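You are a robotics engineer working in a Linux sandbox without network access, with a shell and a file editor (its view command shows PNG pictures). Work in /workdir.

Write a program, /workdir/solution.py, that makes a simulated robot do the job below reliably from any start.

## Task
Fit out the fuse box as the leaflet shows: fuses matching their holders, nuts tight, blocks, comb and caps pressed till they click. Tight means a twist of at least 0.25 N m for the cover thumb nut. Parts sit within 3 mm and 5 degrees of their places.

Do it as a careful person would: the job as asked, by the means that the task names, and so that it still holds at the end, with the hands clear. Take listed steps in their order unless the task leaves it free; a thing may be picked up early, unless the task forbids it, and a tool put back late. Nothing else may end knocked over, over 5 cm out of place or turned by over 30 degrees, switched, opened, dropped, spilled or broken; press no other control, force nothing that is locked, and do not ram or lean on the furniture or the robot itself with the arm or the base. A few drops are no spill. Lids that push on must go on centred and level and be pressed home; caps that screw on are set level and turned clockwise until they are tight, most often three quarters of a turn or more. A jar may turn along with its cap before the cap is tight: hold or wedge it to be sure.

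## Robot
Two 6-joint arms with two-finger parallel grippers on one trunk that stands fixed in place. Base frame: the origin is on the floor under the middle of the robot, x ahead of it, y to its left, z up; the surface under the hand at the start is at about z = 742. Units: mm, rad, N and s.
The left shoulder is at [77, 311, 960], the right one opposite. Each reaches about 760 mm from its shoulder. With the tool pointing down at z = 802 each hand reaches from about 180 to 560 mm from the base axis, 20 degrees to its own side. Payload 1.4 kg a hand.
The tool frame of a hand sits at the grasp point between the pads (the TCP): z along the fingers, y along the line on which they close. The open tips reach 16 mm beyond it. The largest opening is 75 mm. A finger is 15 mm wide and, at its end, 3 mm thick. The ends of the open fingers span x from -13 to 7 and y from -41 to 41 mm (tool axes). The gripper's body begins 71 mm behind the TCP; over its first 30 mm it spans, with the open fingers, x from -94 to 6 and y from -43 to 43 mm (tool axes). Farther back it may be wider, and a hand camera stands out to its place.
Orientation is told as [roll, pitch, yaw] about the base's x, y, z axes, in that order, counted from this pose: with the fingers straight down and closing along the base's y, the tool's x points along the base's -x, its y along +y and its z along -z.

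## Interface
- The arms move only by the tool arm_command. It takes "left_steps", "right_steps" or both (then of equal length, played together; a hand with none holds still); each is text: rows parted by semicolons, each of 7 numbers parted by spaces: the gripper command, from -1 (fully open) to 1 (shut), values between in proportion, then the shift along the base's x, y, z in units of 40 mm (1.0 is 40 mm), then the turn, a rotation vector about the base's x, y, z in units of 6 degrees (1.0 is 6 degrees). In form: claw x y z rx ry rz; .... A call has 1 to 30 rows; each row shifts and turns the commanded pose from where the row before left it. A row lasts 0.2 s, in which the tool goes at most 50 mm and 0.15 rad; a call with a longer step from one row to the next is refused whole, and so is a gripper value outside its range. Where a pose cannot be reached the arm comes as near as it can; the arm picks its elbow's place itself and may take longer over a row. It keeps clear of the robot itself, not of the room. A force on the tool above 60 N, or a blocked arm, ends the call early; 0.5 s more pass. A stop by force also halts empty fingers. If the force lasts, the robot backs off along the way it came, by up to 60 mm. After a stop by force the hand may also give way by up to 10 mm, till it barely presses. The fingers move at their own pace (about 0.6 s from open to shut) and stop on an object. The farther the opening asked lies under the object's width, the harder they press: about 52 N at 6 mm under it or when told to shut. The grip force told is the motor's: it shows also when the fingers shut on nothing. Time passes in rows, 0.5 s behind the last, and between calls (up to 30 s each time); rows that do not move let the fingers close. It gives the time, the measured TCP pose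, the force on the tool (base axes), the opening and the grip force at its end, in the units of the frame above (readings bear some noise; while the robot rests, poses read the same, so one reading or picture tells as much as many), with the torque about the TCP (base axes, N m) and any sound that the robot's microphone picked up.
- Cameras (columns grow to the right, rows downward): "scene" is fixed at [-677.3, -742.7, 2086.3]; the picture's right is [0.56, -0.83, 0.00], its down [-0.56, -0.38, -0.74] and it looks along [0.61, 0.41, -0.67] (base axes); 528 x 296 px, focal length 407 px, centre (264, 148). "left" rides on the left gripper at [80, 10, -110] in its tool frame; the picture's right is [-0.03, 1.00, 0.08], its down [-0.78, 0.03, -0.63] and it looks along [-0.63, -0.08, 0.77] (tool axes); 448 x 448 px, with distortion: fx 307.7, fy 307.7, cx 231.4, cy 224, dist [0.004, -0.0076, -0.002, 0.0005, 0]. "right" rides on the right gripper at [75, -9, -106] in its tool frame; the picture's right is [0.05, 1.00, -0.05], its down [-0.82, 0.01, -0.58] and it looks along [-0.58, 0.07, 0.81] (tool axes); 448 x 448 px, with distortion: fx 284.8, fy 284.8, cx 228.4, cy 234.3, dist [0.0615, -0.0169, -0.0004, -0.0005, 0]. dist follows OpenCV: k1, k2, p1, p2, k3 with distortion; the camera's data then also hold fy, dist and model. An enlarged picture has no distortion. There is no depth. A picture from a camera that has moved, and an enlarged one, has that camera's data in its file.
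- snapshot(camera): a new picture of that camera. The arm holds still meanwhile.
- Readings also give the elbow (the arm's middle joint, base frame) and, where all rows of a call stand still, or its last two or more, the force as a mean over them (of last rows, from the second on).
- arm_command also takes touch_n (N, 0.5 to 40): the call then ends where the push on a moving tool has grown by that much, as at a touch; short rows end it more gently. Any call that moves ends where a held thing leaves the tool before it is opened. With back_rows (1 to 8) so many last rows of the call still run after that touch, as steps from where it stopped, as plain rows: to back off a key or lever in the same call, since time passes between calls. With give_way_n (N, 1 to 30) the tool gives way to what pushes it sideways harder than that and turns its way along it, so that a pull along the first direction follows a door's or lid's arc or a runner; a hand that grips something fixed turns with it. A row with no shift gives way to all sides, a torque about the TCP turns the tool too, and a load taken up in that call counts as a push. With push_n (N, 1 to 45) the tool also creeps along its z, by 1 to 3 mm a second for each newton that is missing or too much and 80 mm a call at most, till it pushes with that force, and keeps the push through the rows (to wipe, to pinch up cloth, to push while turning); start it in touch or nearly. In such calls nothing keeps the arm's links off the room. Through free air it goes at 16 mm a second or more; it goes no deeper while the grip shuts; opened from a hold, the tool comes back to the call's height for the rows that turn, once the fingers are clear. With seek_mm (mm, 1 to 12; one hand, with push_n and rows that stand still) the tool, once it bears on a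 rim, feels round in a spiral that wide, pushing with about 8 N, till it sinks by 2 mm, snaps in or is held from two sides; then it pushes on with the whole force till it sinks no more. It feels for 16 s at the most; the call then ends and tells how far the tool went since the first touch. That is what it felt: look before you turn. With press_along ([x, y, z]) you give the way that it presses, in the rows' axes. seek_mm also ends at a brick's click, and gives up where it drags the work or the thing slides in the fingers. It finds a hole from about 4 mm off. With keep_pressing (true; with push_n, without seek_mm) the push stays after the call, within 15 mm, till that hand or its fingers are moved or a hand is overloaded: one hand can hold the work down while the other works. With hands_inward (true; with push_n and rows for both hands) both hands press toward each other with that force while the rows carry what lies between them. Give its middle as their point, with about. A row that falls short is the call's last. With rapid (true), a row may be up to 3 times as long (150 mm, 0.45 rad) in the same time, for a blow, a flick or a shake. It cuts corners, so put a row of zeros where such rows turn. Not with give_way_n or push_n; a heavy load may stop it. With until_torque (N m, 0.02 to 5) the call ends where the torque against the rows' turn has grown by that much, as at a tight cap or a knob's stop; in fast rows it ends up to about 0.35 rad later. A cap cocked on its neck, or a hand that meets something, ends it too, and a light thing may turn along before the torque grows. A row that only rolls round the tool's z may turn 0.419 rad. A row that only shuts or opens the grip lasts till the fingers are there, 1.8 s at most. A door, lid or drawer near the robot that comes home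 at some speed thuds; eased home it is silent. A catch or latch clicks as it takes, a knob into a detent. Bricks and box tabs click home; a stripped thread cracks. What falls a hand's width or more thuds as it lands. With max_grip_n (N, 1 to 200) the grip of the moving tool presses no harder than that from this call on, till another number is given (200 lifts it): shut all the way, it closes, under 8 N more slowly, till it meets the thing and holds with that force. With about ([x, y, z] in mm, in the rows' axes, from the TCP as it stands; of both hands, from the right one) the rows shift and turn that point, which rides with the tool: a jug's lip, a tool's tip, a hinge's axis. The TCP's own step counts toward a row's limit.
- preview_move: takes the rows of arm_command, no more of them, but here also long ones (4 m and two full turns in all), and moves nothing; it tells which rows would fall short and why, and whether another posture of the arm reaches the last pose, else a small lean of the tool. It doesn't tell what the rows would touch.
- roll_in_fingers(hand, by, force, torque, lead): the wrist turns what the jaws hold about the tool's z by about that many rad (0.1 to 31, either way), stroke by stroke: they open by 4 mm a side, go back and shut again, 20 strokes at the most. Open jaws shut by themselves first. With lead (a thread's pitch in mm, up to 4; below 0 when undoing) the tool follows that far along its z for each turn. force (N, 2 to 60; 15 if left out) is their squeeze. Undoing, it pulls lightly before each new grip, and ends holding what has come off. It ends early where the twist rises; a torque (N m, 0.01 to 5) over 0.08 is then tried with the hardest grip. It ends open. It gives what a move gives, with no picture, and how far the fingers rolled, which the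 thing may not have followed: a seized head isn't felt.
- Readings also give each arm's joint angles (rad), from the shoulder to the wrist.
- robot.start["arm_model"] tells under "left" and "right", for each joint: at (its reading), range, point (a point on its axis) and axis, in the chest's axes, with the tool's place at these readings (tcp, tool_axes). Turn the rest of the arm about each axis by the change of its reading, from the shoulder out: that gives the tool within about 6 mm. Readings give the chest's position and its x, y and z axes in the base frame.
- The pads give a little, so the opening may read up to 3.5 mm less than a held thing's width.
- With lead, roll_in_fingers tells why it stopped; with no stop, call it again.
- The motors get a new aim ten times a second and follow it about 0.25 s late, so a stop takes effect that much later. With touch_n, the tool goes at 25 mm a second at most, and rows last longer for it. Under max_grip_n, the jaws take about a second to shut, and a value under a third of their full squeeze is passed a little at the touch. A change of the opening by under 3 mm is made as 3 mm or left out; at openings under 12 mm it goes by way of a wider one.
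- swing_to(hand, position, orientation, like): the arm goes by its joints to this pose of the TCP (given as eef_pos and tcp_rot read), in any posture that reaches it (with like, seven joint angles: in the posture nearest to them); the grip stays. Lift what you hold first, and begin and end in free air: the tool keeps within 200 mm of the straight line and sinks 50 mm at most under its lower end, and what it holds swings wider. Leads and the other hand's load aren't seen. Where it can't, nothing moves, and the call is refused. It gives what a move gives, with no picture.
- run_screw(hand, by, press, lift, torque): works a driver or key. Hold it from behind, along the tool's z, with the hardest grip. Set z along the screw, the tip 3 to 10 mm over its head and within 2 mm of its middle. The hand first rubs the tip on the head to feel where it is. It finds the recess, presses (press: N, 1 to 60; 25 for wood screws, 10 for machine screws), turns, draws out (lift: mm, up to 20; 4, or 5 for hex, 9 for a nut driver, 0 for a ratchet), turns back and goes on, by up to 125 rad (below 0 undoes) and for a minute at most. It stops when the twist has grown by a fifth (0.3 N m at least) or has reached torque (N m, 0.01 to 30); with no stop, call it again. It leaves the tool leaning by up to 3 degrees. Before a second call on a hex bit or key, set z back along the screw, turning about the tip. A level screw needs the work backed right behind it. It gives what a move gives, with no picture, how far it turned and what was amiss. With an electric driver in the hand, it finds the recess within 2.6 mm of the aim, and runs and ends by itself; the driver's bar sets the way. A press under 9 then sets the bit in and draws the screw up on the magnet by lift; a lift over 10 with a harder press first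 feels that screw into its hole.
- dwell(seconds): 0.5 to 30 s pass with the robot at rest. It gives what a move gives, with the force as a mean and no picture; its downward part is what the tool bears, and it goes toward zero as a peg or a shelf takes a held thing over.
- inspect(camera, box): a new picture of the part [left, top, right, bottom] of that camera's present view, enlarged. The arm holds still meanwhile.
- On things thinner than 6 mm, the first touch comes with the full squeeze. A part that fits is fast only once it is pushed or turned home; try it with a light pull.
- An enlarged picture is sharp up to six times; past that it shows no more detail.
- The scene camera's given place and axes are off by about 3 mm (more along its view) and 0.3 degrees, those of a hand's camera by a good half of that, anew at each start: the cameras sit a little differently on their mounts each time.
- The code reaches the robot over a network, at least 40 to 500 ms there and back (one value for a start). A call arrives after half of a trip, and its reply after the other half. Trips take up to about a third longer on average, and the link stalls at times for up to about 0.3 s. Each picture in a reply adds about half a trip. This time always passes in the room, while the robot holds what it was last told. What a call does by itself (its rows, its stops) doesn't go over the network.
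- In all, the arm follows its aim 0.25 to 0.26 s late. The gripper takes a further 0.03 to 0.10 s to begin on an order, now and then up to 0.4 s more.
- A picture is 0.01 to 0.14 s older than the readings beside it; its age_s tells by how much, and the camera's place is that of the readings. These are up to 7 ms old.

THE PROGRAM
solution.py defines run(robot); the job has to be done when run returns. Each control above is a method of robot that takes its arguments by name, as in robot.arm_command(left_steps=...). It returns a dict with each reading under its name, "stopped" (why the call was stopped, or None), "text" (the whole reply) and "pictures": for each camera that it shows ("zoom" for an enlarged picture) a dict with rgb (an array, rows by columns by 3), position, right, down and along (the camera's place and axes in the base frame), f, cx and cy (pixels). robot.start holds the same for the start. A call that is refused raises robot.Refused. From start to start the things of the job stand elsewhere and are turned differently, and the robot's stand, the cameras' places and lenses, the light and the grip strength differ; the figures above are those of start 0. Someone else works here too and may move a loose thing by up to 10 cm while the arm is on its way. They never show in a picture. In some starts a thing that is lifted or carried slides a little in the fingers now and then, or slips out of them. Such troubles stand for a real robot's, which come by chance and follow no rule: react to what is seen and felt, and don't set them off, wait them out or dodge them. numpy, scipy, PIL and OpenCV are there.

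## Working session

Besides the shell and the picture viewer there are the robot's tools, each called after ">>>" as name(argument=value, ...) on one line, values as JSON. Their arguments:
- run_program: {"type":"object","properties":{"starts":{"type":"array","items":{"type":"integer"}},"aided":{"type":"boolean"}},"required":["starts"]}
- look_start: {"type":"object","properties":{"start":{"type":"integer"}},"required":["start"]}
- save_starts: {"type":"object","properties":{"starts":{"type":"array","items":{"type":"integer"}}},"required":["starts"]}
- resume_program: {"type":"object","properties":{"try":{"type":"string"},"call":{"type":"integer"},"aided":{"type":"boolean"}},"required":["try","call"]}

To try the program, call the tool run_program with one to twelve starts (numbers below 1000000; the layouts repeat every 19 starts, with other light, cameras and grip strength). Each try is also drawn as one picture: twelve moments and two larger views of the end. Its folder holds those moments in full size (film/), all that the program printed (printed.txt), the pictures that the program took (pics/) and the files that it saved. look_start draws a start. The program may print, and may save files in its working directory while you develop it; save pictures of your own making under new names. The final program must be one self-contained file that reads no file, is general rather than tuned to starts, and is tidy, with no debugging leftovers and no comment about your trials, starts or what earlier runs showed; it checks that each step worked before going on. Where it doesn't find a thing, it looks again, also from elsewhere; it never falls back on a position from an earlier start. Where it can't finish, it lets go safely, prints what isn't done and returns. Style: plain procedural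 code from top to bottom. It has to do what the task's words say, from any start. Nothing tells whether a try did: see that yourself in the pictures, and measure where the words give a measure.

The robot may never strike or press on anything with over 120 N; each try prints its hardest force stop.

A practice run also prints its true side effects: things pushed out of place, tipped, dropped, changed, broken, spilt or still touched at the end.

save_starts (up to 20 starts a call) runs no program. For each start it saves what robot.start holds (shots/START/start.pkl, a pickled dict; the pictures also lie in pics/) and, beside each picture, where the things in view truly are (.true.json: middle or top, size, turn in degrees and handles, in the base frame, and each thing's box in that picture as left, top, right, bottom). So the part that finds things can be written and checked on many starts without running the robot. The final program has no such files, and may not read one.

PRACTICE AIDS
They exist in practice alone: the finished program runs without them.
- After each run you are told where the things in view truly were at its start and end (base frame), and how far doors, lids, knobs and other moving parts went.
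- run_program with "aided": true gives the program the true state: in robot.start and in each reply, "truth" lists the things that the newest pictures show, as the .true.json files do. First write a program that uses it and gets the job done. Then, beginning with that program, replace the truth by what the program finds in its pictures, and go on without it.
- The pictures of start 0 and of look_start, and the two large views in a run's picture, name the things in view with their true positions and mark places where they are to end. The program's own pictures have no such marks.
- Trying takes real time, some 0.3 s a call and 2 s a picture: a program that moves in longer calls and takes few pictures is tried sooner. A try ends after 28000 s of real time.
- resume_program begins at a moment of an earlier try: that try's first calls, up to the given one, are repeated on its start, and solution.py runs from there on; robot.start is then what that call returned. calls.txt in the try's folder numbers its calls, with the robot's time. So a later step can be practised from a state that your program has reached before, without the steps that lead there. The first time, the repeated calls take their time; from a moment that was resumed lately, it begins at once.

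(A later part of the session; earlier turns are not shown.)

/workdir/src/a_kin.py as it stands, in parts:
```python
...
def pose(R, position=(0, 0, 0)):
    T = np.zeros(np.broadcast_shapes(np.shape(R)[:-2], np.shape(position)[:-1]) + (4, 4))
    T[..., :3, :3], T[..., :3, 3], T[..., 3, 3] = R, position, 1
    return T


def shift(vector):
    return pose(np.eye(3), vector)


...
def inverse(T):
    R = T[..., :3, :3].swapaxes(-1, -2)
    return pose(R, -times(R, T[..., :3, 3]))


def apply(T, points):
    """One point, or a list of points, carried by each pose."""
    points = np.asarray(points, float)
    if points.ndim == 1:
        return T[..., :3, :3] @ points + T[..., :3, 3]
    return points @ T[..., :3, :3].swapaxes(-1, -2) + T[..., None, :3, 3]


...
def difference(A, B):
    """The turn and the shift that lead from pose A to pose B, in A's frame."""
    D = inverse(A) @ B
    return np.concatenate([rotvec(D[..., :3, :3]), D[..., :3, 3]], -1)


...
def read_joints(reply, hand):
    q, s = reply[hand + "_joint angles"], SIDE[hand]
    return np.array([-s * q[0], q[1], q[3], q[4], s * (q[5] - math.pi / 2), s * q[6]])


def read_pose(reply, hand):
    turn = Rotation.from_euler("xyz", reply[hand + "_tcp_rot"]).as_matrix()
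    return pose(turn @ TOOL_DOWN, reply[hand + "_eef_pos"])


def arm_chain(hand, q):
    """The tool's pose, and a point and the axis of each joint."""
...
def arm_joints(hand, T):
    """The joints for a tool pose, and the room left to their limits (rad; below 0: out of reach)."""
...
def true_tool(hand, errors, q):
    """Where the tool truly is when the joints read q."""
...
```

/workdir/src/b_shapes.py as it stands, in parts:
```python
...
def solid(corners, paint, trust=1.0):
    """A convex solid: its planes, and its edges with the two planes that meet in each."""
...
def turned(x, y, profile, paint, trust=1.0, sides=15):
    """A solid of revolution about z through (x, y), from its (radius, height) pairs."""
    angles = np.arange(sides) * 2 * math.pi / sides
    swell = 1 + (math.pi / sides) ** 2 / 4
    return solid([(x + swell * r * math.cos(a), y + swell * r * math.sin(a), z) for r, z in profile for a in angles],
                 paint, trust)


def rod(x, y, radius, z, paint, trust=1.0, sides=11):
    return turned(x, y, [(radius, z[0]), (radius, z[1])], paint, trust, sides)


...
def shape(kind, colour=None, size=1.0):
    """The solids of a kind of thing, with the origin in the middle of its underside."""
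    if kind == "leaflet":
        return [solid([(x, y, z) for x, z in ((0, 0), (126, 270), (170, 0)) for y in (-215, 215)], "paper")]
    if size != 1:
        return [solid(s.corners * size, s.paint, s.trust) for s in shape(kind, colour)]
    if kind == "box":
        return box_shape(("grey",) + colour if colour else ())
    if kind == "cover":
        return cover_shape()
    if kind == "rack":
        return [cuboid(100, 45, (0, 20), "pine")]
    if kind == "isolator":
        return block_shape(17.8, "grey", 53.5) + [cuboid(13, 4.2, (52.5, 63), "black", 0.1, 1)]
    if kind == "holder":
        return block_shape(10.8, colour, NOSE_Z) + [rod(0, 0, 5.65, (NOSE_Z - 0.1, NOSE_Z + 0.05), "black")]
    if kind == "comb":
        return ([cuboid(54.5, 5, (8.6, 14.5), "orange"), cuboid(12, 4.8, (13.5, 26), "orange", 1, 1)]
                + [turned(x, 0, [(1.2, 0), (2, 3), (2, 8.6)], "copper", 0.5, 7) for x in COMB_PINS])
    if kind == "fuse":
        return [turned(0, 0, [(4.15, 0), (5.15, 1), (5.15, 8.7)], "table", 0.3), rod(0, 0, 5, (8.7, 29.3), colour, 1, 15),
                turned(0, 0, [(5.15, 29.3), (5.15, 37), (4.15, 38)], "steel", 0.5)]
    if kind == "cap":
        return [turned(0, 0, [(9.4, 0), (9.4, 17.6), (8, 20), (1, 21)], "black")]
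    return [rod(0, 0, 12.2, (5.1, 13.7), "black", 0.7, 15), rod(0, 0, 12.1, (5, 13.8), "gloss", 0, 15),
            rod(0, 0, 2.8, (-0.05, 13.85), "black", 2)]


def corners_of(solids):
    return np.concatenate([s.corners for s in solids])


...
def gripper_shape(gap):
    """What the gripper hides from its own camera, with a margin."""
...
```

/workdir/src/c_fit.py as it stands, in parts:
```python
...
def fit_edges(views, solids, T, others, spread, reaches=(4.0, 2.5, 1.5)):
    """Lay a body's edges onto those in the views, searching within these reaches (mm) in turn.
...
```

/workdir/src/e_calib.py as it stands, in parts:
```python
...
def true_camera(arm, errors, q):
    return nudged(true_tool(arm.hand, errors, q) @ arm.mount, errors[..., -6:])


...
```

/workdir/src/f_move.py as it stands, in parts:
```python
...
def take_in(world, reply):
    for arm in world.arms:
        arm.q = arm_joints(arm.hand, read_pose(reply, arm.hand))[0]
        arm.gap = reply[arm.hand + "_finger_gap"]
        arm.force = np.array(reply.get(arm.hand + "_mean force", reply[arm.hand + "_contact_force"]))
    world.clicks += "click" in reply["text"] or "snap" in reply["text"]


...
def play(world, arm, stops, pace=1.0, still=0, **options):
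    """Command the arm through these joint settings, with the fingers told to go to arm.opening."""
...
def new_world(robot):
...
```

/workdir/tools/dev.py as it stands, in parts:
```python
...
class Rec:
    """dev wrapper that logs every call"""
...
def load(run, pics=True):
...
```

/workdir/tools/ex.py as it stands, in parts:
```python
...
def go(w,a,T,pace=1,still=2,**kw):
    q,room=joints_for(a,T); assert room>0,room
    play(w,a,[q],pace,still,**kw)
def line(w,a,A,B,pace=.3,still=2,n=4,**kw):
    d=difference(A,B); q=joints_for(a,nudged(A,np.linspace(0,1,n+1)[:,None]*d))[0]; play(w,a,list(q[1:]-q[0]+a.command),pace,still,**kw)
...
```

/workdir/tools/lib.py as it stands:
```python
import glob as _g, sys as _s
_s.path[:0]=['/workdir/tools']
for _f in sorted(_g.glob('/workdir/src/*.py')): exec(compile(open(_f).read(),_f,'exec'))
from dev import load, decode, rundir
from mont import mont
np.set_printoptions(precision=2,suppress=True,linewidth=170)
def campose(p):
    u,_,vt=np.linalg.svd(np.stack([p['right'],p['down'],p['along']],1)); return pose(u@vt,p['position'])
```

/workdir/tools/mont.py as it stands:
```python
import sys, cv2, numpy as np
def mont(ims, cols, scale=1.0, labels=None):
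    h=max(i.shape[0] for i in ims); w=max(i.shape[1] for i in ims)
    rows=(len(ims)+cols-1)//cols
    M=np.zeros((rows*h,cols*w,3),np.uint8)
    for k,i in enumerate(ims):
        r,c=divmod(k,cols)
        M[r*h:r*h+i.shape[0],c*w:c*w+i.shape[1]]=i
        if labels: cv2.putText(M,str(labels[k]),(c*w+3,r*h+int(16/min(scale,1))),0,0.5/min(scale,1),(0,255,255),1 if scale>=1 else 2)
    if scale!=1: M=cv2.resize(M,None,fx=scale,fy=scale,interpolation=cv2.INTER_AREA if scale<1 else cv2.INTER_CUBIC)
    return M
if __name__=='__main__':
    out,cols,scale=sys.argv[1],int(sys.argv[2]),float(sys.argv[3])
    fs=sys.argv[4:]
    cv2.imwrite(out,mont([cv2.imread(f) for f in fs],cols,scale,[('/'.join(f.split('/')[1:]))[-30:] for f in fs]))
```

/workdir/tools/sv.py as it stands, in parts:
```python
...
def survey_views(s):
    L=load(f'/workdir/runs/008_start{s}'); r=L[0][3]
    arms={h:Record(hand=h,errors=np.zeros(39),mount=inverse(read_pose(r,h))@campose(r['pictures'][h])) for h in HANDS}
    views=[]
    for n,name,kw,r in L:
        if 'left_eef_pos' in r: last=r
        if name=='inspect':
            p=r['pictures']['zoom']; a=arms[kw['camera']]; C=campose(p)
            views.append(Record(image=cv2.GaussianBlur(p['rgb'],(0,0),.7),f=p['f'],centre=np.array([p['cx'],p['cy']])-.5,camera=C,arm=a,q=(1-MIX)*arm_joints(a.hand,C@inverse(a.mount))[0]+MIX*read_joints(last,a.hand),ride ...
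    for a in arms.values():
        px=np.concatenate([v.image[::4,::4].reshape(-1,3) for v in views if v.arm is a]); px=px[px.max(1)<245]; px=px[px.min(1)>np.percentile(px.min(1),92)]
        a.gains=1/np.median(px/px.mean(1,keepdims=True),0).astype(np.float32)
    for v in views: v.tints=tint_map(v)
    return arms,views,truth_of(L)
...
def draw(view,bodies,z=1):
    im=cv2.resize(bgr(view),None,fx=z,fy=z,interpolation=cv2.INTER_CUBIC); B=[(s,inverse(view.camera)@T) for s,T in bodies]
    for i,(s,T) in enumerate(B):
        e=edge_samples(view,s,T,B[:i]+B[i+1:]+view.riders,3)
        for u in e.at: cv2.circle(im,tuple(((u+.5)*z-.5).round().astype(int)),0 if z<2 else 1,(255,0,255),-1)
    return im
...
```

```bash
cd /workdir && cat tools/survey0.py; ls runs; ls runs/015_start2; tail -30 runs/015_start2/printed.txt; python3 -c "
import json,glob
d=json.load(open(glob.glob('shots/2/pics/*scene.true.json')[0]))
print(json.dumps(d)[:5000])"
```

```text
import sys; sys.path[:0]=['/workdir/tools']
from lib import *
from dev import Rec
def run(robot):
    robot=Rec(robot)
    r=robot.start
    X={h:inverse(read_pose(r,h))@campose(r['pictures'][h]) for h in HANDS}
    cmd={}
    def swing(h,T):
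        e=Rotation.from_matrix(T[:3,:3]@TOOL_DOWN).as_euler('xyz'); cmd[h]=T
        return robot.swing_to(hand=h,position=T[:3,3].tolist(),orientation=e.tolist())
    def send(h,Ts):
        rows=[]
        for T in Ts:
            rows.append('-1 '+' '.join(f'{v:.5f}' for v in np.r_[(T[:3,3]-cmd[h][:3,3])/40,rotvec(T[:3,:3]@cmd[h][:3,:3].T)/(6*DEG)])); cmd[h]=T
        for k in range(0,len(rows),30):
            r=robot.arm_command(**{h+'_steps':';'.join(rows[k:k+30])})
            if r['stopped'] or 'reach' in r['text']: print(r['stopped'],[k for k in r['text'].split('\n') if 'reach' in k])
        return r
    def go(h,T,still=2):
        a,b=arm_joints(h,cmd[h])[0],arm_joints(h,T)[0]
        for n in range(2,90):
            Ts=[arm_chain(h,a+(b-a)*t)[0] for t in np.linspace(0,1,n+1)]
            D=np.array([difference(A,B) for A,B in zip(Ts,Ts[1:])])
            if np.linalg.norm(D[:,:3],axis=1).max()<.145 and np.linalg.norm(D[:,3:],axis=1).max()<45: break
        return send(h,Ts[1:]+[T]*still)
    home={h:pose(rot(EZ*1.2*SIDE[h])@TOOL_DOWN,(150,540*SIDE[h],1020)) for h in HANDS}
    for h in HANDS: swing(h,home[h])
    for h in HANDS:
      for x,y,roll in ((330,500,-30),(540,530,-100),(720,480,-60),(720,230,0),(720,0,60),(540,-20,100),(520,270,50),(330,230,0),(330,-10,-50)):
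        c=np.array([x,y*SIDE[h],740.]); d=c-arm_base(h); a=math.atan2(d[1],d[0]); best=None
        for pitch in range(-10,60,5):
          for lean in range(-30,31,10):
            R=rot(EZ*a)@rot(EY*-pitch*DEG)@rot(EX*lean*DEG)@rot(EZ*roll*DEG*SIDE[h])@TOOL_DOWN
            ray=X[h][:3,:3]@unit([0,-0.33,1]); T=pose(R,c-R@(X[h][:3,3]+ray*370))
            if arm_joints(h,T)[1]<0.12 or T[2,3]<900 or np.hypot(*(T[:3,3]-arm_base(h))[:2])<220: continue
            cost=(R@ray)[2]+1e-4*lean**2
            if best is None or cost<best[0]: best=(cost,T)
        go(h,best[1])
        for b in ([0,0,448,448],[0,0,256,256],[192,0,448,256]): robot.inspect(camera=h,box=b)
      if h=='left': go(h,home[h])
    rng=np.random.default_rng(1)
    for k in range(6):
        T=pose(rot(EZ*rng.uniform(-1,1))@rot(EY*-0.3)@TOOL_DOWN,(450,-100,900)+rng.uniform(-20,20,3))
        go(h,shift(0,0,30)@T,0)
        r=go(h,T); q=arm_joints(h,T)[0]
        if k%2:
            send(h,[arm_chain(h,q+np.array([1,1,-1,1,1,1])*s*1e-3)[0] for s in (14,-11,8,-6,4,-2,0,0)])
            send(h,[T]*3)
        else:
            for it in range(4): r=send(h,[nudged(cmd[h],0.6*difference(read_pose(r,h),T))]*2)
        robot.put('target',{},{'T':T})
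002_start1
003_start8
005_start19
006_start19
007_start10
008_start1
008_start11
008_start12
008_start2
008_start29
008_start3
008_start4
008_start5
008_start6
008_start7
008_start8
008_start9
009_start19
010_start19
011_start2
012_start2
013_start2
014_start2
015_start2
calls.txt
ck141.pkl
ck153.pkl
ck169.pkl
ck182.pkl
ck192.pkl
ck203.pkl
f01.png
f02.png
f03.png
f04.png
f05.png
f06.png
f07.png
f08.png
f09.png
f10.png
f11.png
f12.png
f13.png
f14.png
f15.png
film
film.png
log.pkl
pics
printed.txt
solution.py
fit nut [-0.0, 0.2, -0.8, 2.7, 0.6, 0.2] 0.72
grip [0.3, 0.0, -0.3, [-0.2, -0.1, -0.0]] F [-1, 1, 0] gap 23.5
fit nut [0.4, 1.7, -0.1, -3.6, 0.1, 4.3] 0.72
fit box [0.3, 0.0, 0.1, -0.2, 0.9, 0.0] 0.81
fit nut [-1.1, -0.8, -0.0, -0.8, -0.2, 0.5] 0.73
CK 141
hover [0.4, 0.5, 2.4, [0.1, 0.1, -0.0]] F [1, -1, 2] gap 23.5
 down [0.3, 0.8, 1.7, [0.4, 0.0, -0.0]] F [1, -1, 9] gap 23.5
CK 153
hover [0.3, 1.0, 2.2, [0.0, 0.0, -0.2]] F [-1, 0, 2] gap 23.5
 down [-0.5, 1.7, 1.5, [0.3, -0.2, -0.1]] F [0, 0, 8] gap 23.5
CK 169
hover [0.2, 0.0, 2.7, [0.1, 0.1, -0.0]] F [3, 0, 2] gap 23.5
 down [1.0, 0.4, 2.0, [0.3, 0.0, -0.0]] F [2, 0, 8] gap 23.5
CK 182
hover [-0.9, 0.3, 2.2, [0.2, -0.1, -0.1]] F [-2, 0, 1] gap 23.5
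 down [-0.5, 0.3, 1.6, [0.3, -0.1, -0.2]] F [1, 0, 8] gap 23.5
CK 192
hover [1.1, 0.0, 2.2, [0.1, 0.2, -0.0]] F [2, -1, 3] gap 23.5
 down [0.9, 0.1, 1.8, [0.3, 0.2, 0.1]] F [2, -1, 8] gap 23.5
CK 203
{"time_s": 0.0, "things": [{"name": "red cartridge fuse", "centre": [444.0, 589.0, 754.0], "size": [10.0, 10.0, 38.0], "yaw": -2.0, "tilt": 0, "foot_top_z": [735.0, 774.0]}, {"name": "green cartridge fuse", "centre": [418.0, 646.0, 754.0], "size": [10.0, 10.0, 38.0], "yaw": -116.0, "tilt": 0, "foot_top_z": [735.0, 774.0]}, {"name": "yellow cartridge fuse", "centre": [289.0, 185.0, 754.0], "size": [10.0, 10.0, 38.0], "yaw": 39.0, "tilt": 0, "foot_top_z": [735.0, 774.0]}, {"name": "fuse box cover", "centre": [530.0, -151.0, 758.0], "size": [206.0, 125.0, 46.0], "yaw": -79.0, "tilt": 0, "foot_top_z": [735.0, 781.0], "box": [299, 176, 368, 240]}, {"name": "blue fuse holder", "centre": [413.0, 466.0, 762.0], "size": [22.0, 91.0, 55.0], "yaw": -77.0, "tilt": 0, "foot_top_z": [735.0, 790.0], "box": [204, 101, 224, 120]}, {"name": "red fuse holder", "centre": [442.0, 316.0, 762.0], "size": [22.0, 91.0, 55.0], "yaw": -53.0, "tilt": 0, "foot_top_z": [735.0, 790.0], "box": [233, 120, 246, 143]}, {"name": "fuse cap", "centre": [644.0, 2.0, 746.0], "size": [19.0, 19.0, 21.0], "yaw": -54.0, "tilt": 0, "foot_top_z": [735.0, 756.0], "box": [326, 159, 331, 166]}, {"name": "green fuse holder", "centre": [576.0, 547.0, 746.0], "size": [22.0, 91.0, 55.0], "yaw": -81.0, "tilt": 90, "foot_top_z": [735.0, 757.0], "box": [225, 75, 245, 91]}, {"name": "fuse cap", "centre": [366.0, -207.0, 746.0], "size": [19.0, 19.0, 21.0], "yaw": -3.0, "tilt": 0, "foot_top_z": [735.0, 756.0], "box": [302, 242, 308, 249]}, {"name": "yellow fuse holder", "centre": [308.0, 539.0, 746.0], "size": [22.0, 91.0, 55.0], "yaw":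 -58.0, "tilt": 90, "foot_top_z": [735.0, 757.0], "box": [172, 101, 192, 121]}, {"name": "fuse cap", "centre": [497.0, -313.0, 746.0], "size": [19.0, 19.0, 21.0], "yaw": 67.0, "tilt": 0, "foot_top_z": [735.0, 756.0], "box": [353, 246, 360, 253]}, {"name": "isolator block", "centre": [283.0, 373.0, 753.0], "size": [36.0, 91.0, 64.0], "yaw": 78.0, "tilt": 90, "foot_top_z": [735.0, 771.0], "box": [186, 131, 211, 152]}, {"name": "busbar comb", "centre": [691.0, 450.0, 740.0], "size": [110.0, 10.0, 26.0], "yaw": -3.0, "tilt": 90, "foot_top_z": [735.0, 745.0], "box": [260, 82, 281, 93]}, {"name": "cover thumb nut", "centre": [376.0, -78.0, 742.0], "size": [25.0, 25.0, 14.0], "yaw": 99.0, "tilt": 0, "foot_top_z": [735.0, 749.0], "box": [281, 211, 288, 219]}, {"name": "cover thumb nut", "centre": [663.0, -104.0, 742.0], "size": [25.0, 25.0, 14.0], "yaw": 52.0, "tilt": 0, "foot_top_z": [735.0, 749.0], "box": [348, 176, 355, 183]}, {"name": "fuse box base", "centre": [511.0, 121.0, 780.0], "size": [252.0, 182.0, 90.0], "yaw": -86.0, "tilt": 0, "foot_top_z": [735.0, 826.0], "box": [269, 125, 322, 193]}]}
```

View /workdir/start0/pics/000_scene.png

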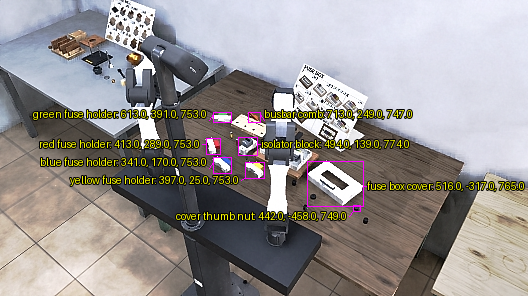

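```bash
cd /workdir && python3 tools/mont.py /tmp/m.png 3 1 runs/015_start2/f0[1-4].png runs/015_start2/f0[5-6].png && cat runs/015_start2/calls.txt | sed -n 120,145p | cut -c1-110
```

```text
120 176.3 s arm_command
121 176.4 s inspect
122 177.9 s arm_command
123 180.1 s arm_command
124 181.9 s arm_command
125 182.0 s inspect
126 183.6 s arm_command
127 184.8 s arm_command
128 186.6 s arm_command
129 187.8 s arm_command
130 189.0 s arm_command
131 190.2 s arm_command
132 191.5 s arm_command
133 194.1 s arm_command
134 194.2 s inspect
135 199.3 s arm_command
136 199.4 s inspect
137 203.7 s arm_command
138 206.1 s arm_command
139 207.5 s arm_command
140 207.6 s inspect
141 207.8 s inspect
142 209.3 s arm_command
143 210.5 s arm_command
144 211.7 s arm_command
145 213.0 s arm_command
```

View /tmp/m.png

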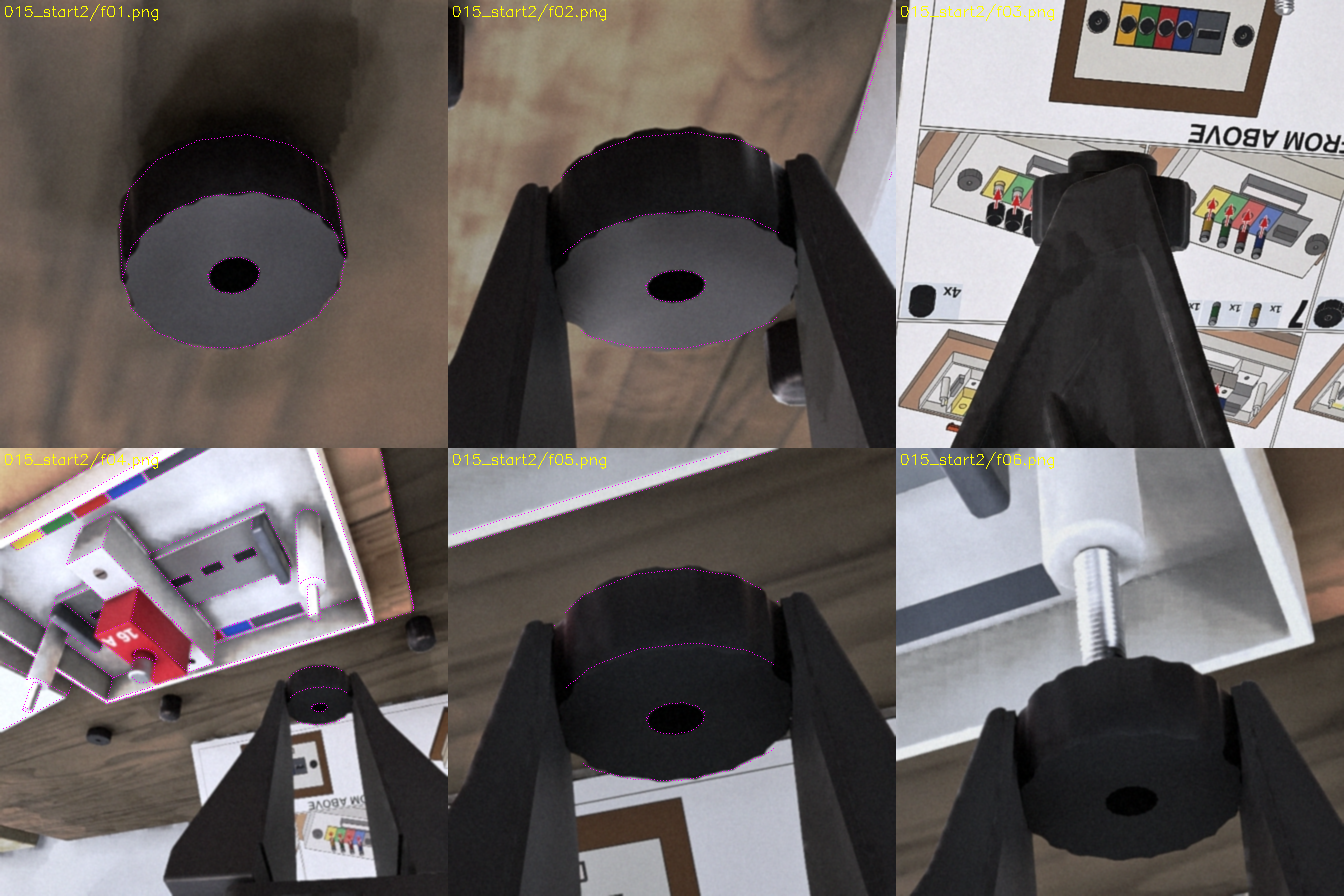

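```bash
cd /workdir && cat > /tmp/t1.py <<'E'
import sys; sys.path[:0]=['/workdir/tools']
from ex import *
w=pickle.load(open('runs/015_start2/ck141.pkl','rb')); a,b=w.arms; L=load('runs/015_start2'); s=w.size
def view(n):
    for e in L:
        if 'left_eef_pos' in e[3]: last=e[3]
        if e[0]==n and e[1]=='inspect':
            p=e[3]['pictures']['zoom']; arm=w.arms[HANDS.index(e[2]['camera'])]; q=arm_joints(arm.hand,read_pose(last,arm.hand))[0]
            return Record(image=cv2.GaussianBlur(p['rgb'],(0,0),.7),f=p['f'],centre=np.array([p['cx'],p['cy']])-.5,camera=true_camera(arm,arm.errors,q),arm=arm,q=q,riders=[(gripper_shape(round(last[arm.hand+'_finger_gap'])),inverse(arm.mount))])
V=[view(n) for n in (125,134,141)]; t=w.things[-1]
print(s)
for r,z0,ch in [(12.2,5,0),(12.3,3.5,0.01),(12.3,3.5,.7),(12.1,3.5,.7),(12.3,3,.7),(12.4,4,.5)]:
    prof=lambda r,e:[(r-ch,z0-e),(r,z0+ch+.01),(r,14-ch-.01),(r-ch,14+e)]
    S=[turned(0,0,prof(r,0),'black',.7),rod(0,0,r-ch-.1,(6,14.05),'gloss',0.7,15),rod(0,0,6.9,(0,z0),'black',.3),rod(0,0,2.8,(-.05,14.1),'black',2)]
    S=[solid(x.corners*s,x.paint,x.trust) for x in S]
    T=shift((376+w.m[0]+1,-78+w.m[1]-2,w.table_z)); f=fit_edges(V[:1],S,T,[],(.1*DEG,.1*DEG,5,.3),(5,2,1,1)); f2=fit_edges(V[:1],S,f.T,[],(.1*DEG,.1*DEG,50,50),(2,1,1,1))
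    q=arm_joints('left',read_pose([e for e in L if e[0]==132][0][3],'left'))[0]; G=inverse(f.T)@true_tool('left',a.errors,q); o=[difference(f.T,f2.T)[3:],f2.support]
    for v in V[1:]:
        T=true_tool('left',a.errors,v.q)@inverse(G); g=fit_edges([v],S,T,[],(1*DEG,.1*DEG,20,20),(3,2,1,1)); o+=[difference(T,g.T)/[DEG,DEG,DEG,1,1,1],g.support]
    print(r,z0,ch,*[np.round(x,2) for x in o])
print(apply(inverse(T),V[2].camera[:3,3]))
cv2.imwrite('/tmp/m.png',np.hstack([draw(V[0],[(S,f.T)],1),draw(V[2],[(S,g.T)],1)]))
E
python3 /tmp/t1.py
```

```text
1.018
12.2 5 0 [ 0.03 -0.08 -0.1 ] 0.74 [ 1.3   0.27  0.01 -0.93  2.7   3.94] 0.74 [ 0.38  0.82  0.03 -1.05  2.44  3.8 ] 0.69
12.3 3.5 0.01 [ 0.47 -1.2  -1.28] 0.76 [-0.75 -0.47 -0.    1.48 -4.31 -0.6 ] 0.76 [-0.95 -0.16 -0.01  1.37 -4.45 -0.66] 0.7
12.3 3.5 0.7 [-0.82  2.05  2.1 ] 0.65 [-1.69 -0.71 -0.01  0.6  -1.85  1.15] 0.72 [-1.3  -0.23 -0.01  0.37 -1.53  1.39] 0.78
12.1 3.5 0.7 [-1.6   3.98  4.11] 0.64 [-1.91 -0.82 -0.01  0.29 -0.95  1.8 ] 0.7 [-1.44 -0.29 -0.01  0.02 -0.56  2.1 ] 0.77
12.3 3 0.7 [-0.95  2.34  2.39] 0.64 [-2.34 -0.96 -0.01  1.43 -4.22 -0.39] 0.69 [-1.77 -0.42 -0.01  1.16 -3.83 -0.09] 0.76
12.4 4 0.5 [-0.17  0.42  0.45] 0.71 [-0.57 -0.42 -0.    0.17 -0.53  1.95] 0.73 [-0.63  0.09  0.    0.04 -0.61  1.92] 0.8
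[-39.03 111.83  95.44]
```

```bash
cd /workdir && python3 - <<'E'
import re
s=open('src/b_shapes.py').read()
a=s.index('    return [rod(0, 0, 12.2, (5.1'); b=s.index('def corners_of')
s=s[:a]+'''    return [turned(0, 0, [(11.9, 3.6), (12.3, 4), (12.3, 13.6), (11.9, 14)], "black", 0.7),
            rod(0, 0, 11.8, (6, 14.05), "gloss", 0.7, 15), rod(0, 0, 6.9, (0, 3.6), "black", 0.3),
            rod(0, 0, 2.8, (-0.05, 14.1), "black", 2)]


'''+s[b:]
open('src/b_shapes.py','w').write(s)
E
cat > solution.py <<'E'
import sys; sys.path[:0]=['/workdir/tools']
from ex import *
def run(robot):
    w=new_world(Rec(robot)); a,b=w.arms; rng=np.random.default_rng(0); D=[]
    go(w,b,pose(rot(EZ,-1.2)@TOOL_DOWN,(150,-540,1020)))
    def step(c,still,tag):
        q0,c0=a.q,a.command; play(w,a,[c],.3,still); D.append((tag,q0,c0,c,a.q,w.last['time']))
    for T in (pose(rot(EZ,-.5)@rot(EY,-.4)@TOOL_DOWN,(540,60,880)),pose(rot(EX,-.4)@rot(EZ,-1.57)@TOOL_DOWN,(500,100,880))):
        go(w,a,T); q=a.command
        for k in range(30): step(q+rng.uniform(-1,1,6)*[.012,.015,.015,.02,.02,.02],2,'r')
        for k in range(3): step(a.command,5,'w')
        for sg in (1,-1):
            for k in range(10): step(a.command+sg*.003,2,'s')
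    pickle.dump(D,open('D.pkl','wb'))
E
```

```text
(no output)
```

>>> run_program(starts=[2,3,5])

```text
start 2: the program ran to its end; ended at 148 s after 109 calls; force stops 0; side effects: none; picture: runs/016_start2/film.png
truly, at the start (base frame, mm): red cartridge fuse middle [444.0, 589.0, 754.0], turned -2.0 degrees; green cartridge fuse middle [418.0, 646.0, 754.0], turned -116.0 degrees; yellow cartridge fuse middle [289.0, 185.0, 754.0], turned 39.0 degrees; fuse box cover middle [530.0, -151.0, 758.0], turned -79.0 degrees; blue fuse holder middle [413.0, 466.0, 762.0], turned -77.0 degrees; red fuse holder middle [442.0, 316.0, 762.0], turned -53.0 degrees; fuse cap middle [644.0, 2.0, 746.0], turned -54.0 degrees; green fuse holder middle [576.0, 547.0, 746.0], turned -81.0 degrees; fuse cap middle [366.0, -207.0, 746.0], turned -3.0 degrees; yellow fuse holder middle [308.0, 539.0, 746.0], turned -58.0 degrees; fuse cap middle [497.0, -313.0, 746.0], turned 67.0 degrees; isolator block middle [283.0, 373.0, 753.0], turned 78.0 degrees; busbar comb middle [691.0, 450.0, 740.0], turned -3.0 degrees; cover thumb nut middle [376.0, -78.0, 742.0], turned 99.0 degrees; cover thumb nut middle [663.0, -104.0, 742.0], turned 52.0 degrees; fuse box base middle [511.0, 121.0, 780.0], turned -86.0 degrees
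truly, at the end (base frame, mm): red cartridge fuse middle [444.0, 589.0, 754.0], turned -2.0 degrees; green cartridge fuse middle [418.0, 646.0, 754.0], turned -116.0 degrees; fuse box cover middle [530.0, -151.0, 758.0], turned -79.0 degrees; blue fuse holder middle [413.0, 466.0, 762.0], turned -77.0 degrees; red fuse holder middle [442.0, 316.0, 762.0], turned -53.0 degrees; fuse cap middle [644.0, 2.0, 746.0], turned -54.0 degrees; green fuse holder middle [576.0, 547.0, 746.0], turned -81.0 degrees; fuse cap middle [366.0, -207.0, 746.0], turned -3.0 degrees; yellow fuse holder middle [308.0, 539.0, 746.0], turned -58.0 degrees; fuse cap middle [497.0, -313.0, 746.0], turned 67.0 degrees; isolator block middle [283.0, 373.0, 753.0], turned 78.0 degrees; busbar comb middle [691.0, 450.0, 740.0], turned -3.0 degrees; cover thumb nut middle [376.0, -78.0, 742.0], turned 99.0 degrees; cover thumb nut middle [663.0, -104.0, 742.0], turned 52.0 degrees; fuse box base middle [511.0, 121.0, 780.0], turned -86.0 degrees; fuse rack middle [564.0, 395.0, 745.0], turned -86.0 degrees

start 3: the program ran to its end; ended at 157 s after 109 calls; force stops 0; side effects: none; picture: runs/016_start3/film.png
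truly, at the start (base frame, mm): blue cartridge fuse middle [473.0, 571.0, 755.0], turned -37.0 degrees; green cartridge fuse middle [426.0, 454.0, 755.0], turned 8.0 degrees; yellow cartridge fuse middle [412.0, 397.0, 755.0], turned -107.0 degrees; fuse box cover middle [609.0, -160.0, 759.0], turned -84.0 degrees; blue fuse holder middle [340.0, 527.0, 747.0], turned -3.0 degrees; fuse cap middle [717.0, -72.0, 746.0], turned -124.0 degrees; red fuse holder middle [420.0, 306.0, 747.0], turned 2.0 degrees; fuse cap middle [741.0, -273.0, 746.0], turned -118.0 degrees; green fuse holder middle [436.0, 81.0, 747.0], turned 138.0 degrees; yellow fuse holder middle [670.0, 605.0, 747.0], turned -149.0 degrees; fuse cap middle [439.0, -301.0, 746.0], turned 118.0 degrees; isolator block middle [520.0, 297.0, 768.0], turned -98.0 degrees; busbar comb middle [506.0, 408.0, 741.0], turned 143.0 degrees; cover thumb nut middle [586.0, -303.0, 743.0], turned -44.0 degrees; cover thumb nut middle [479.0, -46.0, 743.0], turned -47.0 degrees; fuse box base middle [599.0, 123.0, 782.0], turned -84.0 degrees
truly, at the end (base frame, mm): blue cartridge fuse middle [473.0, 571.0, 755.0], turned -37.0 degrees; green cartridge fuse middle [426.0, 454.0, 755.0], turned 8.0 degrees; yellow cartridge fuse middle [412.0, 397.0, 755.0], turned -107.0 degrees; fuse box cover middle [609.0, -160.0, 759.0], turned -84.0 degrees; blue fuse holder middle [340.0, 527.0, 747.0], turned -3.0 degrees; red fuse holder middle [420.0, 306.0, 747.0], turned 2.0 degrees; fuse cap middle [741.0, -273.0, 746.0], turned -118.0 degrees; green fuse holder middle [436.0, 81.0, 747.0], turned 138.0 degrees; yellow fuse holder middle [670.0, 605.0, 747.0], turned -149.0 degrees; fuse cap middle [439.0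, -301.0, 746.0], turned 118.0 degrees; isolator block middle [520.0, 297.0, 768.0], turned -98.0 degrees; cover thumb nut middle [586.0, -303.0, 743.0], turned -44.0 degrees; cover thumb nut middle [479.0, -46.0, 743.0], turned -47.0 degrees; fuse box base middle [599.0, 123.0, 782.0], turned -84.0 degrees; fuse rack middle [664.0, 423.0, 746.0], turned -85.0 degrees; fuse box leaflet middle [912.0, 166.0, 870.0], turned -72.0 degrees

start 5: the program ran to its end; ended at 144 s after 109 calls; force stops 0; side effects: none; picture: runs/016_start5/film.png
truly, at the start (base frame, mm): blue cartridge fuse middle [733.0, 16.0, 757.0], turned -9.0 degrees; red cartridge fuse middle [492.0, 129.0, 757.0], turned -172.0 degrees; green cartridge fuse middle [456.0, 78.0, 757.0], turned -96.0 degrees; yellow cartridge fuse middle [394.0, 99.0, 757.0], turned 77.0 degrees; fuse box cover middle [668.0, -246.0, 761.0], turned -89.0 degrees; blue fuse holder middle [413.0, -9.0, 749.0], turned 0.0 degrees; fuse cap middle [393.0, -211.0, 749.0], turned -148.0 degrees; red fuse holder middle [552.0, 258.0, 765.0], turned -40.0 degrees; fuse cap middle [579.0, -382.0, 749.0], turned 7.0 degrees; green fuse holder middle [575.0, 362.0, 749.0], turned 9.0 degrees; fuse cap middle [527.0, -289.0, 749.0], turned 71.0 degrees; yellow fuse holder middle [382.0, 236.0, 749.0], turned 22.0 degrees; fuse cap middle [416.0, -132.0, 749.0], turned 152.0 degrees; isolator block middle [441.0, 401.0, 756.0], turned 136.0 degrees; busbar comb middle [785.0, 381.0, 744.0], turned 86.0 degrees; cover thumb nut middle [714.0, -407.0, 745.0], turned -53.0 degrees
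truly, at the end (base frame, mm): blue cartridge fuse middle [733.0, 16.0, 757.0], turned -9.0 degrees; red cartridge fuse middle [492.0, 129.0, 757.0], turned -172.0 degrees; green cartridge fuse middle [456.0, 78.0, 757.0], turned -96.0 degrees; yellow cartridge fuse middle [394.0, 99.0, 757.0], turned 77.0 degrees; fuse box cover middle [668.0, -246.0, 761.0], turned -89.0 degrees; blue fuse holder middle [413.0, -9.0, 749.0], turned 0.0 degrees; fuse cap middle [393.0, -211.0, 749.0], turned -148.0 degrees; red fuse holder middle [552.0, 258.0, 765.0], turned -40.0 degrees; fuse cap middle [579.0, -382.0, 749.0], turned 7.0 degrees; green fuse holder middle [575.0, 362.0, 749.0], turned 9.0 degrees; fuse cap middle [527.0, -289.0, 749.0], turned 71.0 degrees; yellow fuse holder middle [382.0, 236.0, 749.0], turned 22.0 degrees; fuse cap middle [416.0, -132.0, 749.0], turned 152.0 degrees; isolator block middle [441.0, 401.0, 756.0], turned 136.0 degrees; busbar comb middle [785.0, 381.0, 744.0], turned 86.0 degrees; cover thumb nut middle [714.0, -407.0, 745.0], turned -53.0 degrees
```

```bash
cd /workdir && cat > /tmp/t2.py <<'E'
import sys; sys.path[:0]=['/workdir/tools']
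from lib import *
import pickle
im=np.full((3*230,6*230,3),255,np.uint8)
for i,s in enumerate((2,3,5)):
    D=pickle.load(open(f'runs/016_start{s}/D.pkl','rb'))
    for j in range(6):
        o=np.array([j*230+115,i*230+115]); cv2.line(im,tuple(o-[110,0]),tuple(o+[110,0]),(200,200,200)); cv2.line(im,tuple(o-[0,110]),tuple(o+[0,110]),(200,200,200));cv2.line(im,tuple(o+[-110,110]),tuple(o+[110,-110]),(200,200,200))
        for k in range(-30,31,10): cv2.line(im,tuple(o+[int(k*3.5),-3]),tuple(o+[int(k*3.5),3]),(100,100,100))
        for n,(tag,q0,c0,c,q,t) in enumerate(D):
            col={'r':(255,0,0) if n<53 else (0,0,255),'w':(0,0,0),'s':(0,160,0)}[tag]
            cv2.circle(im,tuple((o+3500*np.array([c[j]-q0[j],-(q[j]-q0[j])])).astype(int)),2,col,-1)
    if s==2:
        for tag,q0,c0,c,q,t in D[28:53]: print(tag,((c-q)*1e3).round(1),((q-q0)*1e3).round(1))
cv2.imwrite('/tmp/m.png',im)
E
python3 /tmp/t2.py
```

```text
r [  4.1   5.7 -20.3   6.9  -4.2  -4.8] [  4.4  -1.   -5.2  29.3   1.7 -24.7]
r [ 3.5  7.   4.1 -2.9  3.7  1.6] [  0.5   7.8 -14.7   8.3  16.5  16.2]
w [ 3.5  7.   4.1 -2.9  3.7  1.6] [0. 0. 0. 0. 0. 0.]
w [ 3.5  7.   4.1 -2.9  3.7  1.6] [0. 0. 0. 0. 0. 0.]
w [ 3.5  7.   4.1 -2.9  3.7  1.6] [0. 0. 0. 0. 0. 0.]
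s [ 3.3  2.5 14.8 -8.2  6.6  4.9] [ 3.2  7.5 -7.8  8.2  0.1 -0.3]
s [ 4.1  6.3  3.9 -0.9  0.7  3.4] [ 2.2 -0.9 13.9 -4.3  8.9  4.4]
s [ 4.8  1.1  8.  -6.8  2.4  4. ] [ 2.2  8.2 -1.1  8.9  1.3  2.5]
s [ 2.8  3.4  5.3 -1.6  5.3  1.4] [ 5.1  0.6  5.7 -2.3  0.   5.6]
s [  3.4  -0.2  15.3 -11.9   7.3   4.8] [ 2.4  6.6 -7.1 13.4  1.1 -0.4]
s [ 4.8  3.6 12.5 -3.8  0.2  1.8] [ 1.6 -0.8  5.9 -5.1 10.   6.1]
s [  4.9  -2.2  20.3 -10.    0.1   1.8] [ 2.9  8.8 -4.9  9.1  3.1  2.9]
s [ 2.  -1.7 11.7 -2.9  3.8  3.8] [ 5.9  2.5 11.7 -4.1 -0.6  1. ]
s [ 3.1 -0.2 12.2 -8.   4.4 -0.9] [1.9 1.6 2.5 8.1 2.4 7.8]
s [ 2.8 -1.   3.9 -2.  -0.1  0.5] [ 3.3  3.8 11.3 -3.   7.4  1.6]
s [ 1.6 -4.   9.7 -6.8 -3.3 -3.3] [-1.8 -0.  -8.8  1.9  0.3  0.8]
s [  0.3  -8.8  15.4 -11.7  -5.1  -2.2] [-1.7  1.8 -8.8  1.8 -1.2 -4.1]
s [ -1.6 -10.6  16.3  -9.6  -7.   -1.4] [-1.1 -1.2 -3.9 -5.1 -1.2 -3.8]
s [ -2.  -11.   10.   -5.   -3.8  -4.1] [-2.6 -2.7  3.3 -7.6 -6.1 -0.3]
s [ -3.4 -11.    8.9  -5.7  -2.5  -0.1] [-1.6 -3.  -1.9 -2.2 -4.3 -7. ]
s [ -3.5 -10.7   7.8  -7.9  -5.4  -3. ] [-2.9 -3.2 -1.9 -0.8 -0.1 -0.1]
s [ -2.5 -11.1   7.6  -8.3  -6.3  -6. ] [-4.  -2.6 -2.7 -2.6 -2.1  0.1]
s [ -0.5 -11.3   3.   -7.4  -7.   -2.4] [-5.  -2.8  1.6 -3.9 -2.4 -6.6]
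s [-1.6 -3.  -6.   3.1 -2.  -3.6] [ -2.  -11.3   6.  -13.6  -8.   -1.8]
s [-0.4 -5.2  7.2 -3.8 -4.4 -5.9] [ -4.2  -0.8 -16.2   4.   -0.5  -0.7]
```

View /tmp/m.png

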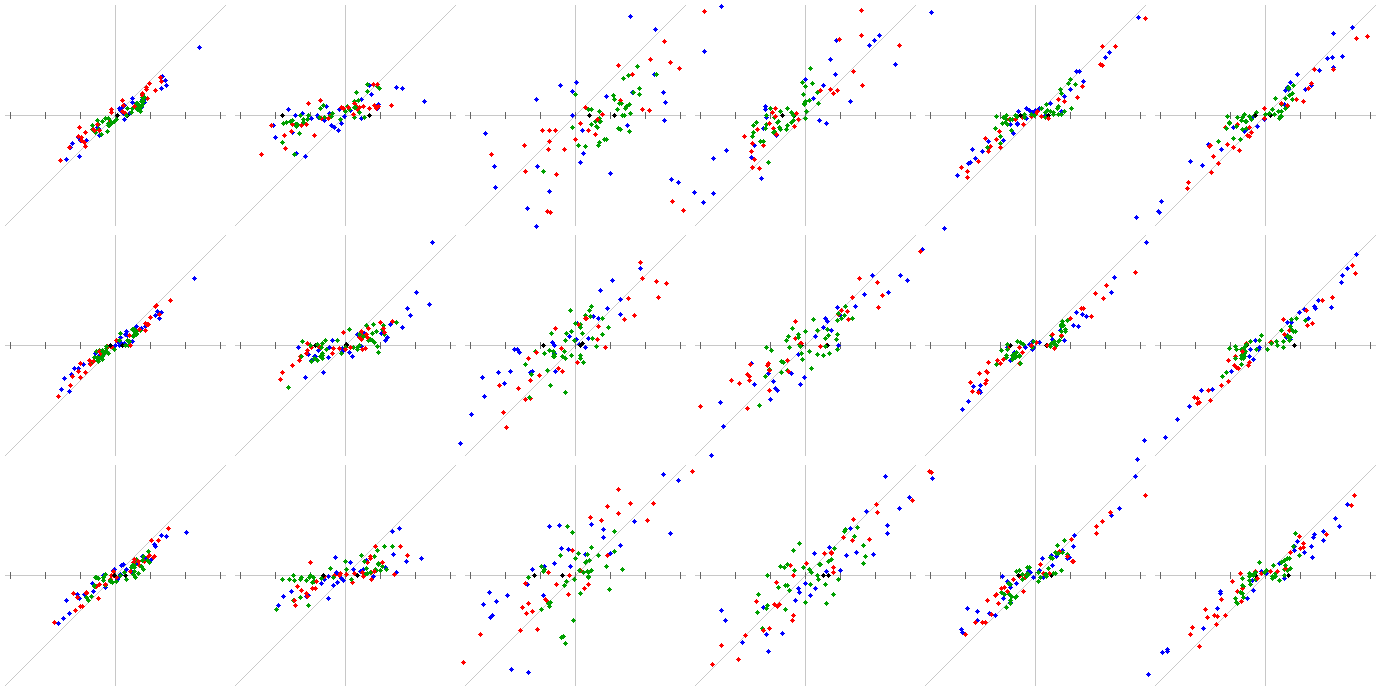

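```bash
cd /workdir && cat > /tmp/t3.py <<'E'
import sys; sys.path[:0]=['/workdir/tools']
from lib import *
import pickle
D=pickle.load(open(f'runs/016_start2/D.pkl','rb')); L=load('runs/016_start2',False); R={e[3]['time']:e[3] for e in L}
E=[]
for tag,q0,c0,c,q,t in D:
    j=read_joints(R[t],'left'); E.append(np.r_[difference(arm_chain('left',j)[0],read_pose(R[t],'left'))*[1e3,1e3,1e3,1,1,1],(j-q)*1e3])
print(np.mean(E,0),'\n',np.std(E,0))
for tag,q0,c0,c,q,t in D[29:53]: print(tag,((c-q)*1e3).round(1),((c-read_joints(R[t],'left'))*1e3).round(1),(arm_chain('left',c)[0][:3,3]-R[t]['left_eef_pos']).round(1),(arm_chain('left',c)[1][2]-R[t]['left_elbow']).round(1))
L=load('runs/013_start2',False); M=[]
for e in L:
    if 'left_eef_pos' in e[3]: last=e[3]
    if e[1]=='inspect' and e[2]['camera']=='left': M.append(inverse(read_pose(last,'left'))@campose(e[3]['pictures']['zoom']))
print(difference(M[0],np.array(M))*[1e3,1e3,1e3,1,1,1])
E
python3 /tmp/t3.py
```

```text
[-0.2   0.04 -0.06  0.03  0.09  0.08 -0.07 -0.2   0.04  0.16 -0.13 -0.01] 
 [0.95 1.07 1.02 0.33 0.29 0.32 0.61 1.12 2.   1.57 0.9  0.95]
r [ 3.5  7.   4.1 -2.9  3.7  1.6] [ 3.2  6.2  5.1 -2.6  4.   2.9] [ 0.3  2.5 -4.6] [ 1.4  0.1 -1.8]
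w [ 3.5  7.   4.1 -2.9  3.7  1.6] [ 3.2  6.2  5.1 -2.6  4.   2.9] [ 0.3  2.5 -4.6] [ 1.4  0.1 -1.8]
w [ 3.5  7.   4.1 -2.9  3.7  1.6] [ 3.2  6.2  5.1 -2.6  4.   2.9] [ 0.3  2.5 -4.6] [ 1.4  0.1 -1.8]
w [ 3.5  7.   4.1 -2.9  3.7  1.6] [ 3.2  6.2  5.1 -2.6  4.   2.9] [ 0.3  2.5 -4.6] [ 1.4  0.1 -1.8]
s [ 3.3  2.5 14.8 -8.2  6.6  4.9] [ 4.2  4.2 13.1 -6.6  9.   5.9] [-0.5  3.2 -5.3] [ 1.   0.6 -0.4]
s [ 4.1  6.3  3.9 -0.9  0.7  3.4] [ 5.2  5.2  5.1 -1.6  1.   1.9] [-0.3  2.5 -4.3] [ 0.8  1.1 -1.1]
s [ 4.8  1.1  8.  -6.8  2.4  4. ] [ 5.2  1.2  7.1 -7.6  4.   4.9] [ 0.8  2.7 -2.6] [ 0.5  0.4 -0.6]
s [ 2.8  3.4  5.3 -1.6  5.3  1.4] [ 2.2  2.2  6.1 -2.6  5.   0.9] [-0.2  2.6 -3.2] [ 0.2  0.7 -0.5]
s [  3.4  -0.2  15.3 -11.9   7.3   4.8] [  4.2   0.2  14.1 -11.6   7.    3.9] [ 0.3  2.9 -3.9] [-0.1  0.2 -0. ]
s [ 4.8  3.6 12.5 -3.8  0.2  1.8] [ 5.2  3.2 12.1 -3.6 -1.   1.9] [-1.3  3.3 -5.2] [ 0.7  0.6 -0.7]
s [  4.9  -2.2  20.3 -10.    0.1   1.8] [ 4.2 -0.8 17.1 -7.6  2.   2.9] [-1.3  3.3 -4.3] [ 0.4  1.2 -0.3]
s [ 2.  -1.7 11.7 -2.9  3.8  3.8] [ 2.2 -0.8 13.1 -2.6  5.   5.9] [-1.3  2.2 -2.4] [ 0.2  0.8 -0.1]
s [ 3.1 -0.2 12.2 -8.   4.4 -0.9] [ 3.2  0.2 12.1 -8.6  5.  -0.1] [-0.1  2.6 -3. ] [-0.1  1.1  0.4]
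s [ 2.8 -1.   3.9 -2.  -0.1  0.5] [ 3.2 -1.8  7.1 -3.6  1.   1.9] [ 0.2  1.4 -0.5] [-0.5  0.6  0.8]
s [ 1.6 -4.   9.7 -6.8 -3.3 -3.3] [ 2.2 -4.8 12.1 -8.6 -2.  -1.1] [-0.2  0.5 -0.5] [-0.1  1.1  1.4]
s [  0.3  -8.8  15.4 -11.7  -5.1  -2.2] [  0.2  -7.8  15.1 -11.6  -5.   -3.1] [-0.4 -0.5  0.3] [-0.8  0.6  2. ]
s [ -1.6 -10.6  16.3  -9.6  -7.   -1.4] [ -0.8 -10.8  17.1 -11.6  -6.   -1.1] [-1.5 -1.5  1. ] [-1.5  0.2  2.7]
s [ -2.  -11.   10.   -5.   -3.8  -4.1] [ -1.8 -10.8  10.1  -5.6  -2.   -4.1] [-0.8 -1.3  2.8] [-2.2 -0.2  2.3]
s [ -3.4 -11.    8.9  -5.7  -2.5  -0.1] [-2.8 -9.8  7.1 -4.6 -2.  -0.1] [-0.7 -2.1  3.1] [-1.9  0.2  2. ]
s [ -3.5 -10.7   7.8  -7.9  -5.4  -3. ] [ -4.8 -11.8   8.1  -7.6  -5.   -3.1] [-0.2 -2.8  3.4] [-1.7 -0.2  2.7]
s [ -2.5 -11.1   7.6  -8.3  -6.3  -6. ] [-1.8 -8.8  5.1 -5.6 -6.  -6.1] [ 0.2 -2.4  3.7] [-1.4  0.4  2.3]
s [ -0.5 -11.3   3.   -7.4  -7.   -2.4] [  0.2 -10.8   2.1  -5.6  -8.   -3.1] [ 1.3 -2.1  5.1] [-1.   0.9  1.7]
s [-1.6 -3.  -6.   3.1 -2.  -3.6] [-0.8 -0.8 -7.9  4.4 -2.  -5.1] [ 0.5 -1.3  3.1] [-0.8 -0.5  0.6]
s [-0.4 -5.2  7.2 -3.8 -4.4 -5.9] [ 1.2 -3.8  5.1 -2.6 -5.  -6.1] [-0.6 -0.5  0.7] [-0.4  0.1  1.2]
[[ 0.    0.    0.    0.    0.    0.  ]
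 [ 0.    0.    0.    0.    0.    0.  ]
 [-0.96  1.28  3.72  0.11 -0.02 -0.02]
 [-0.56  1.36  3.03 -0.05 -0.33  0.05]
 [ 0.66  1.22  1.46  0.12  0.02 -0.19]
 [ 0.66  1.22  1.46  0.12  0.02 -0.19]
 [-0.18 -0.91  0.72  0.53 -0.27  0.14]
 [-0.6  -0.36  1.15  0.18 -0.1   0.05]
 [-1.5  -0.85  0.1   0.16 -0.31  0.14]
 [ 0.29 -0.36  0.68  0.06  0.19 -0.24]
 [-0.57 -1.3   0.43  0.37 -0.19 -0.29]
 [-0.57 -1.38  0.34  0.37 -0.19 -0.29]
 [-0.52 -0.28  0.08  0.12 -0.12 -0.15]]
```

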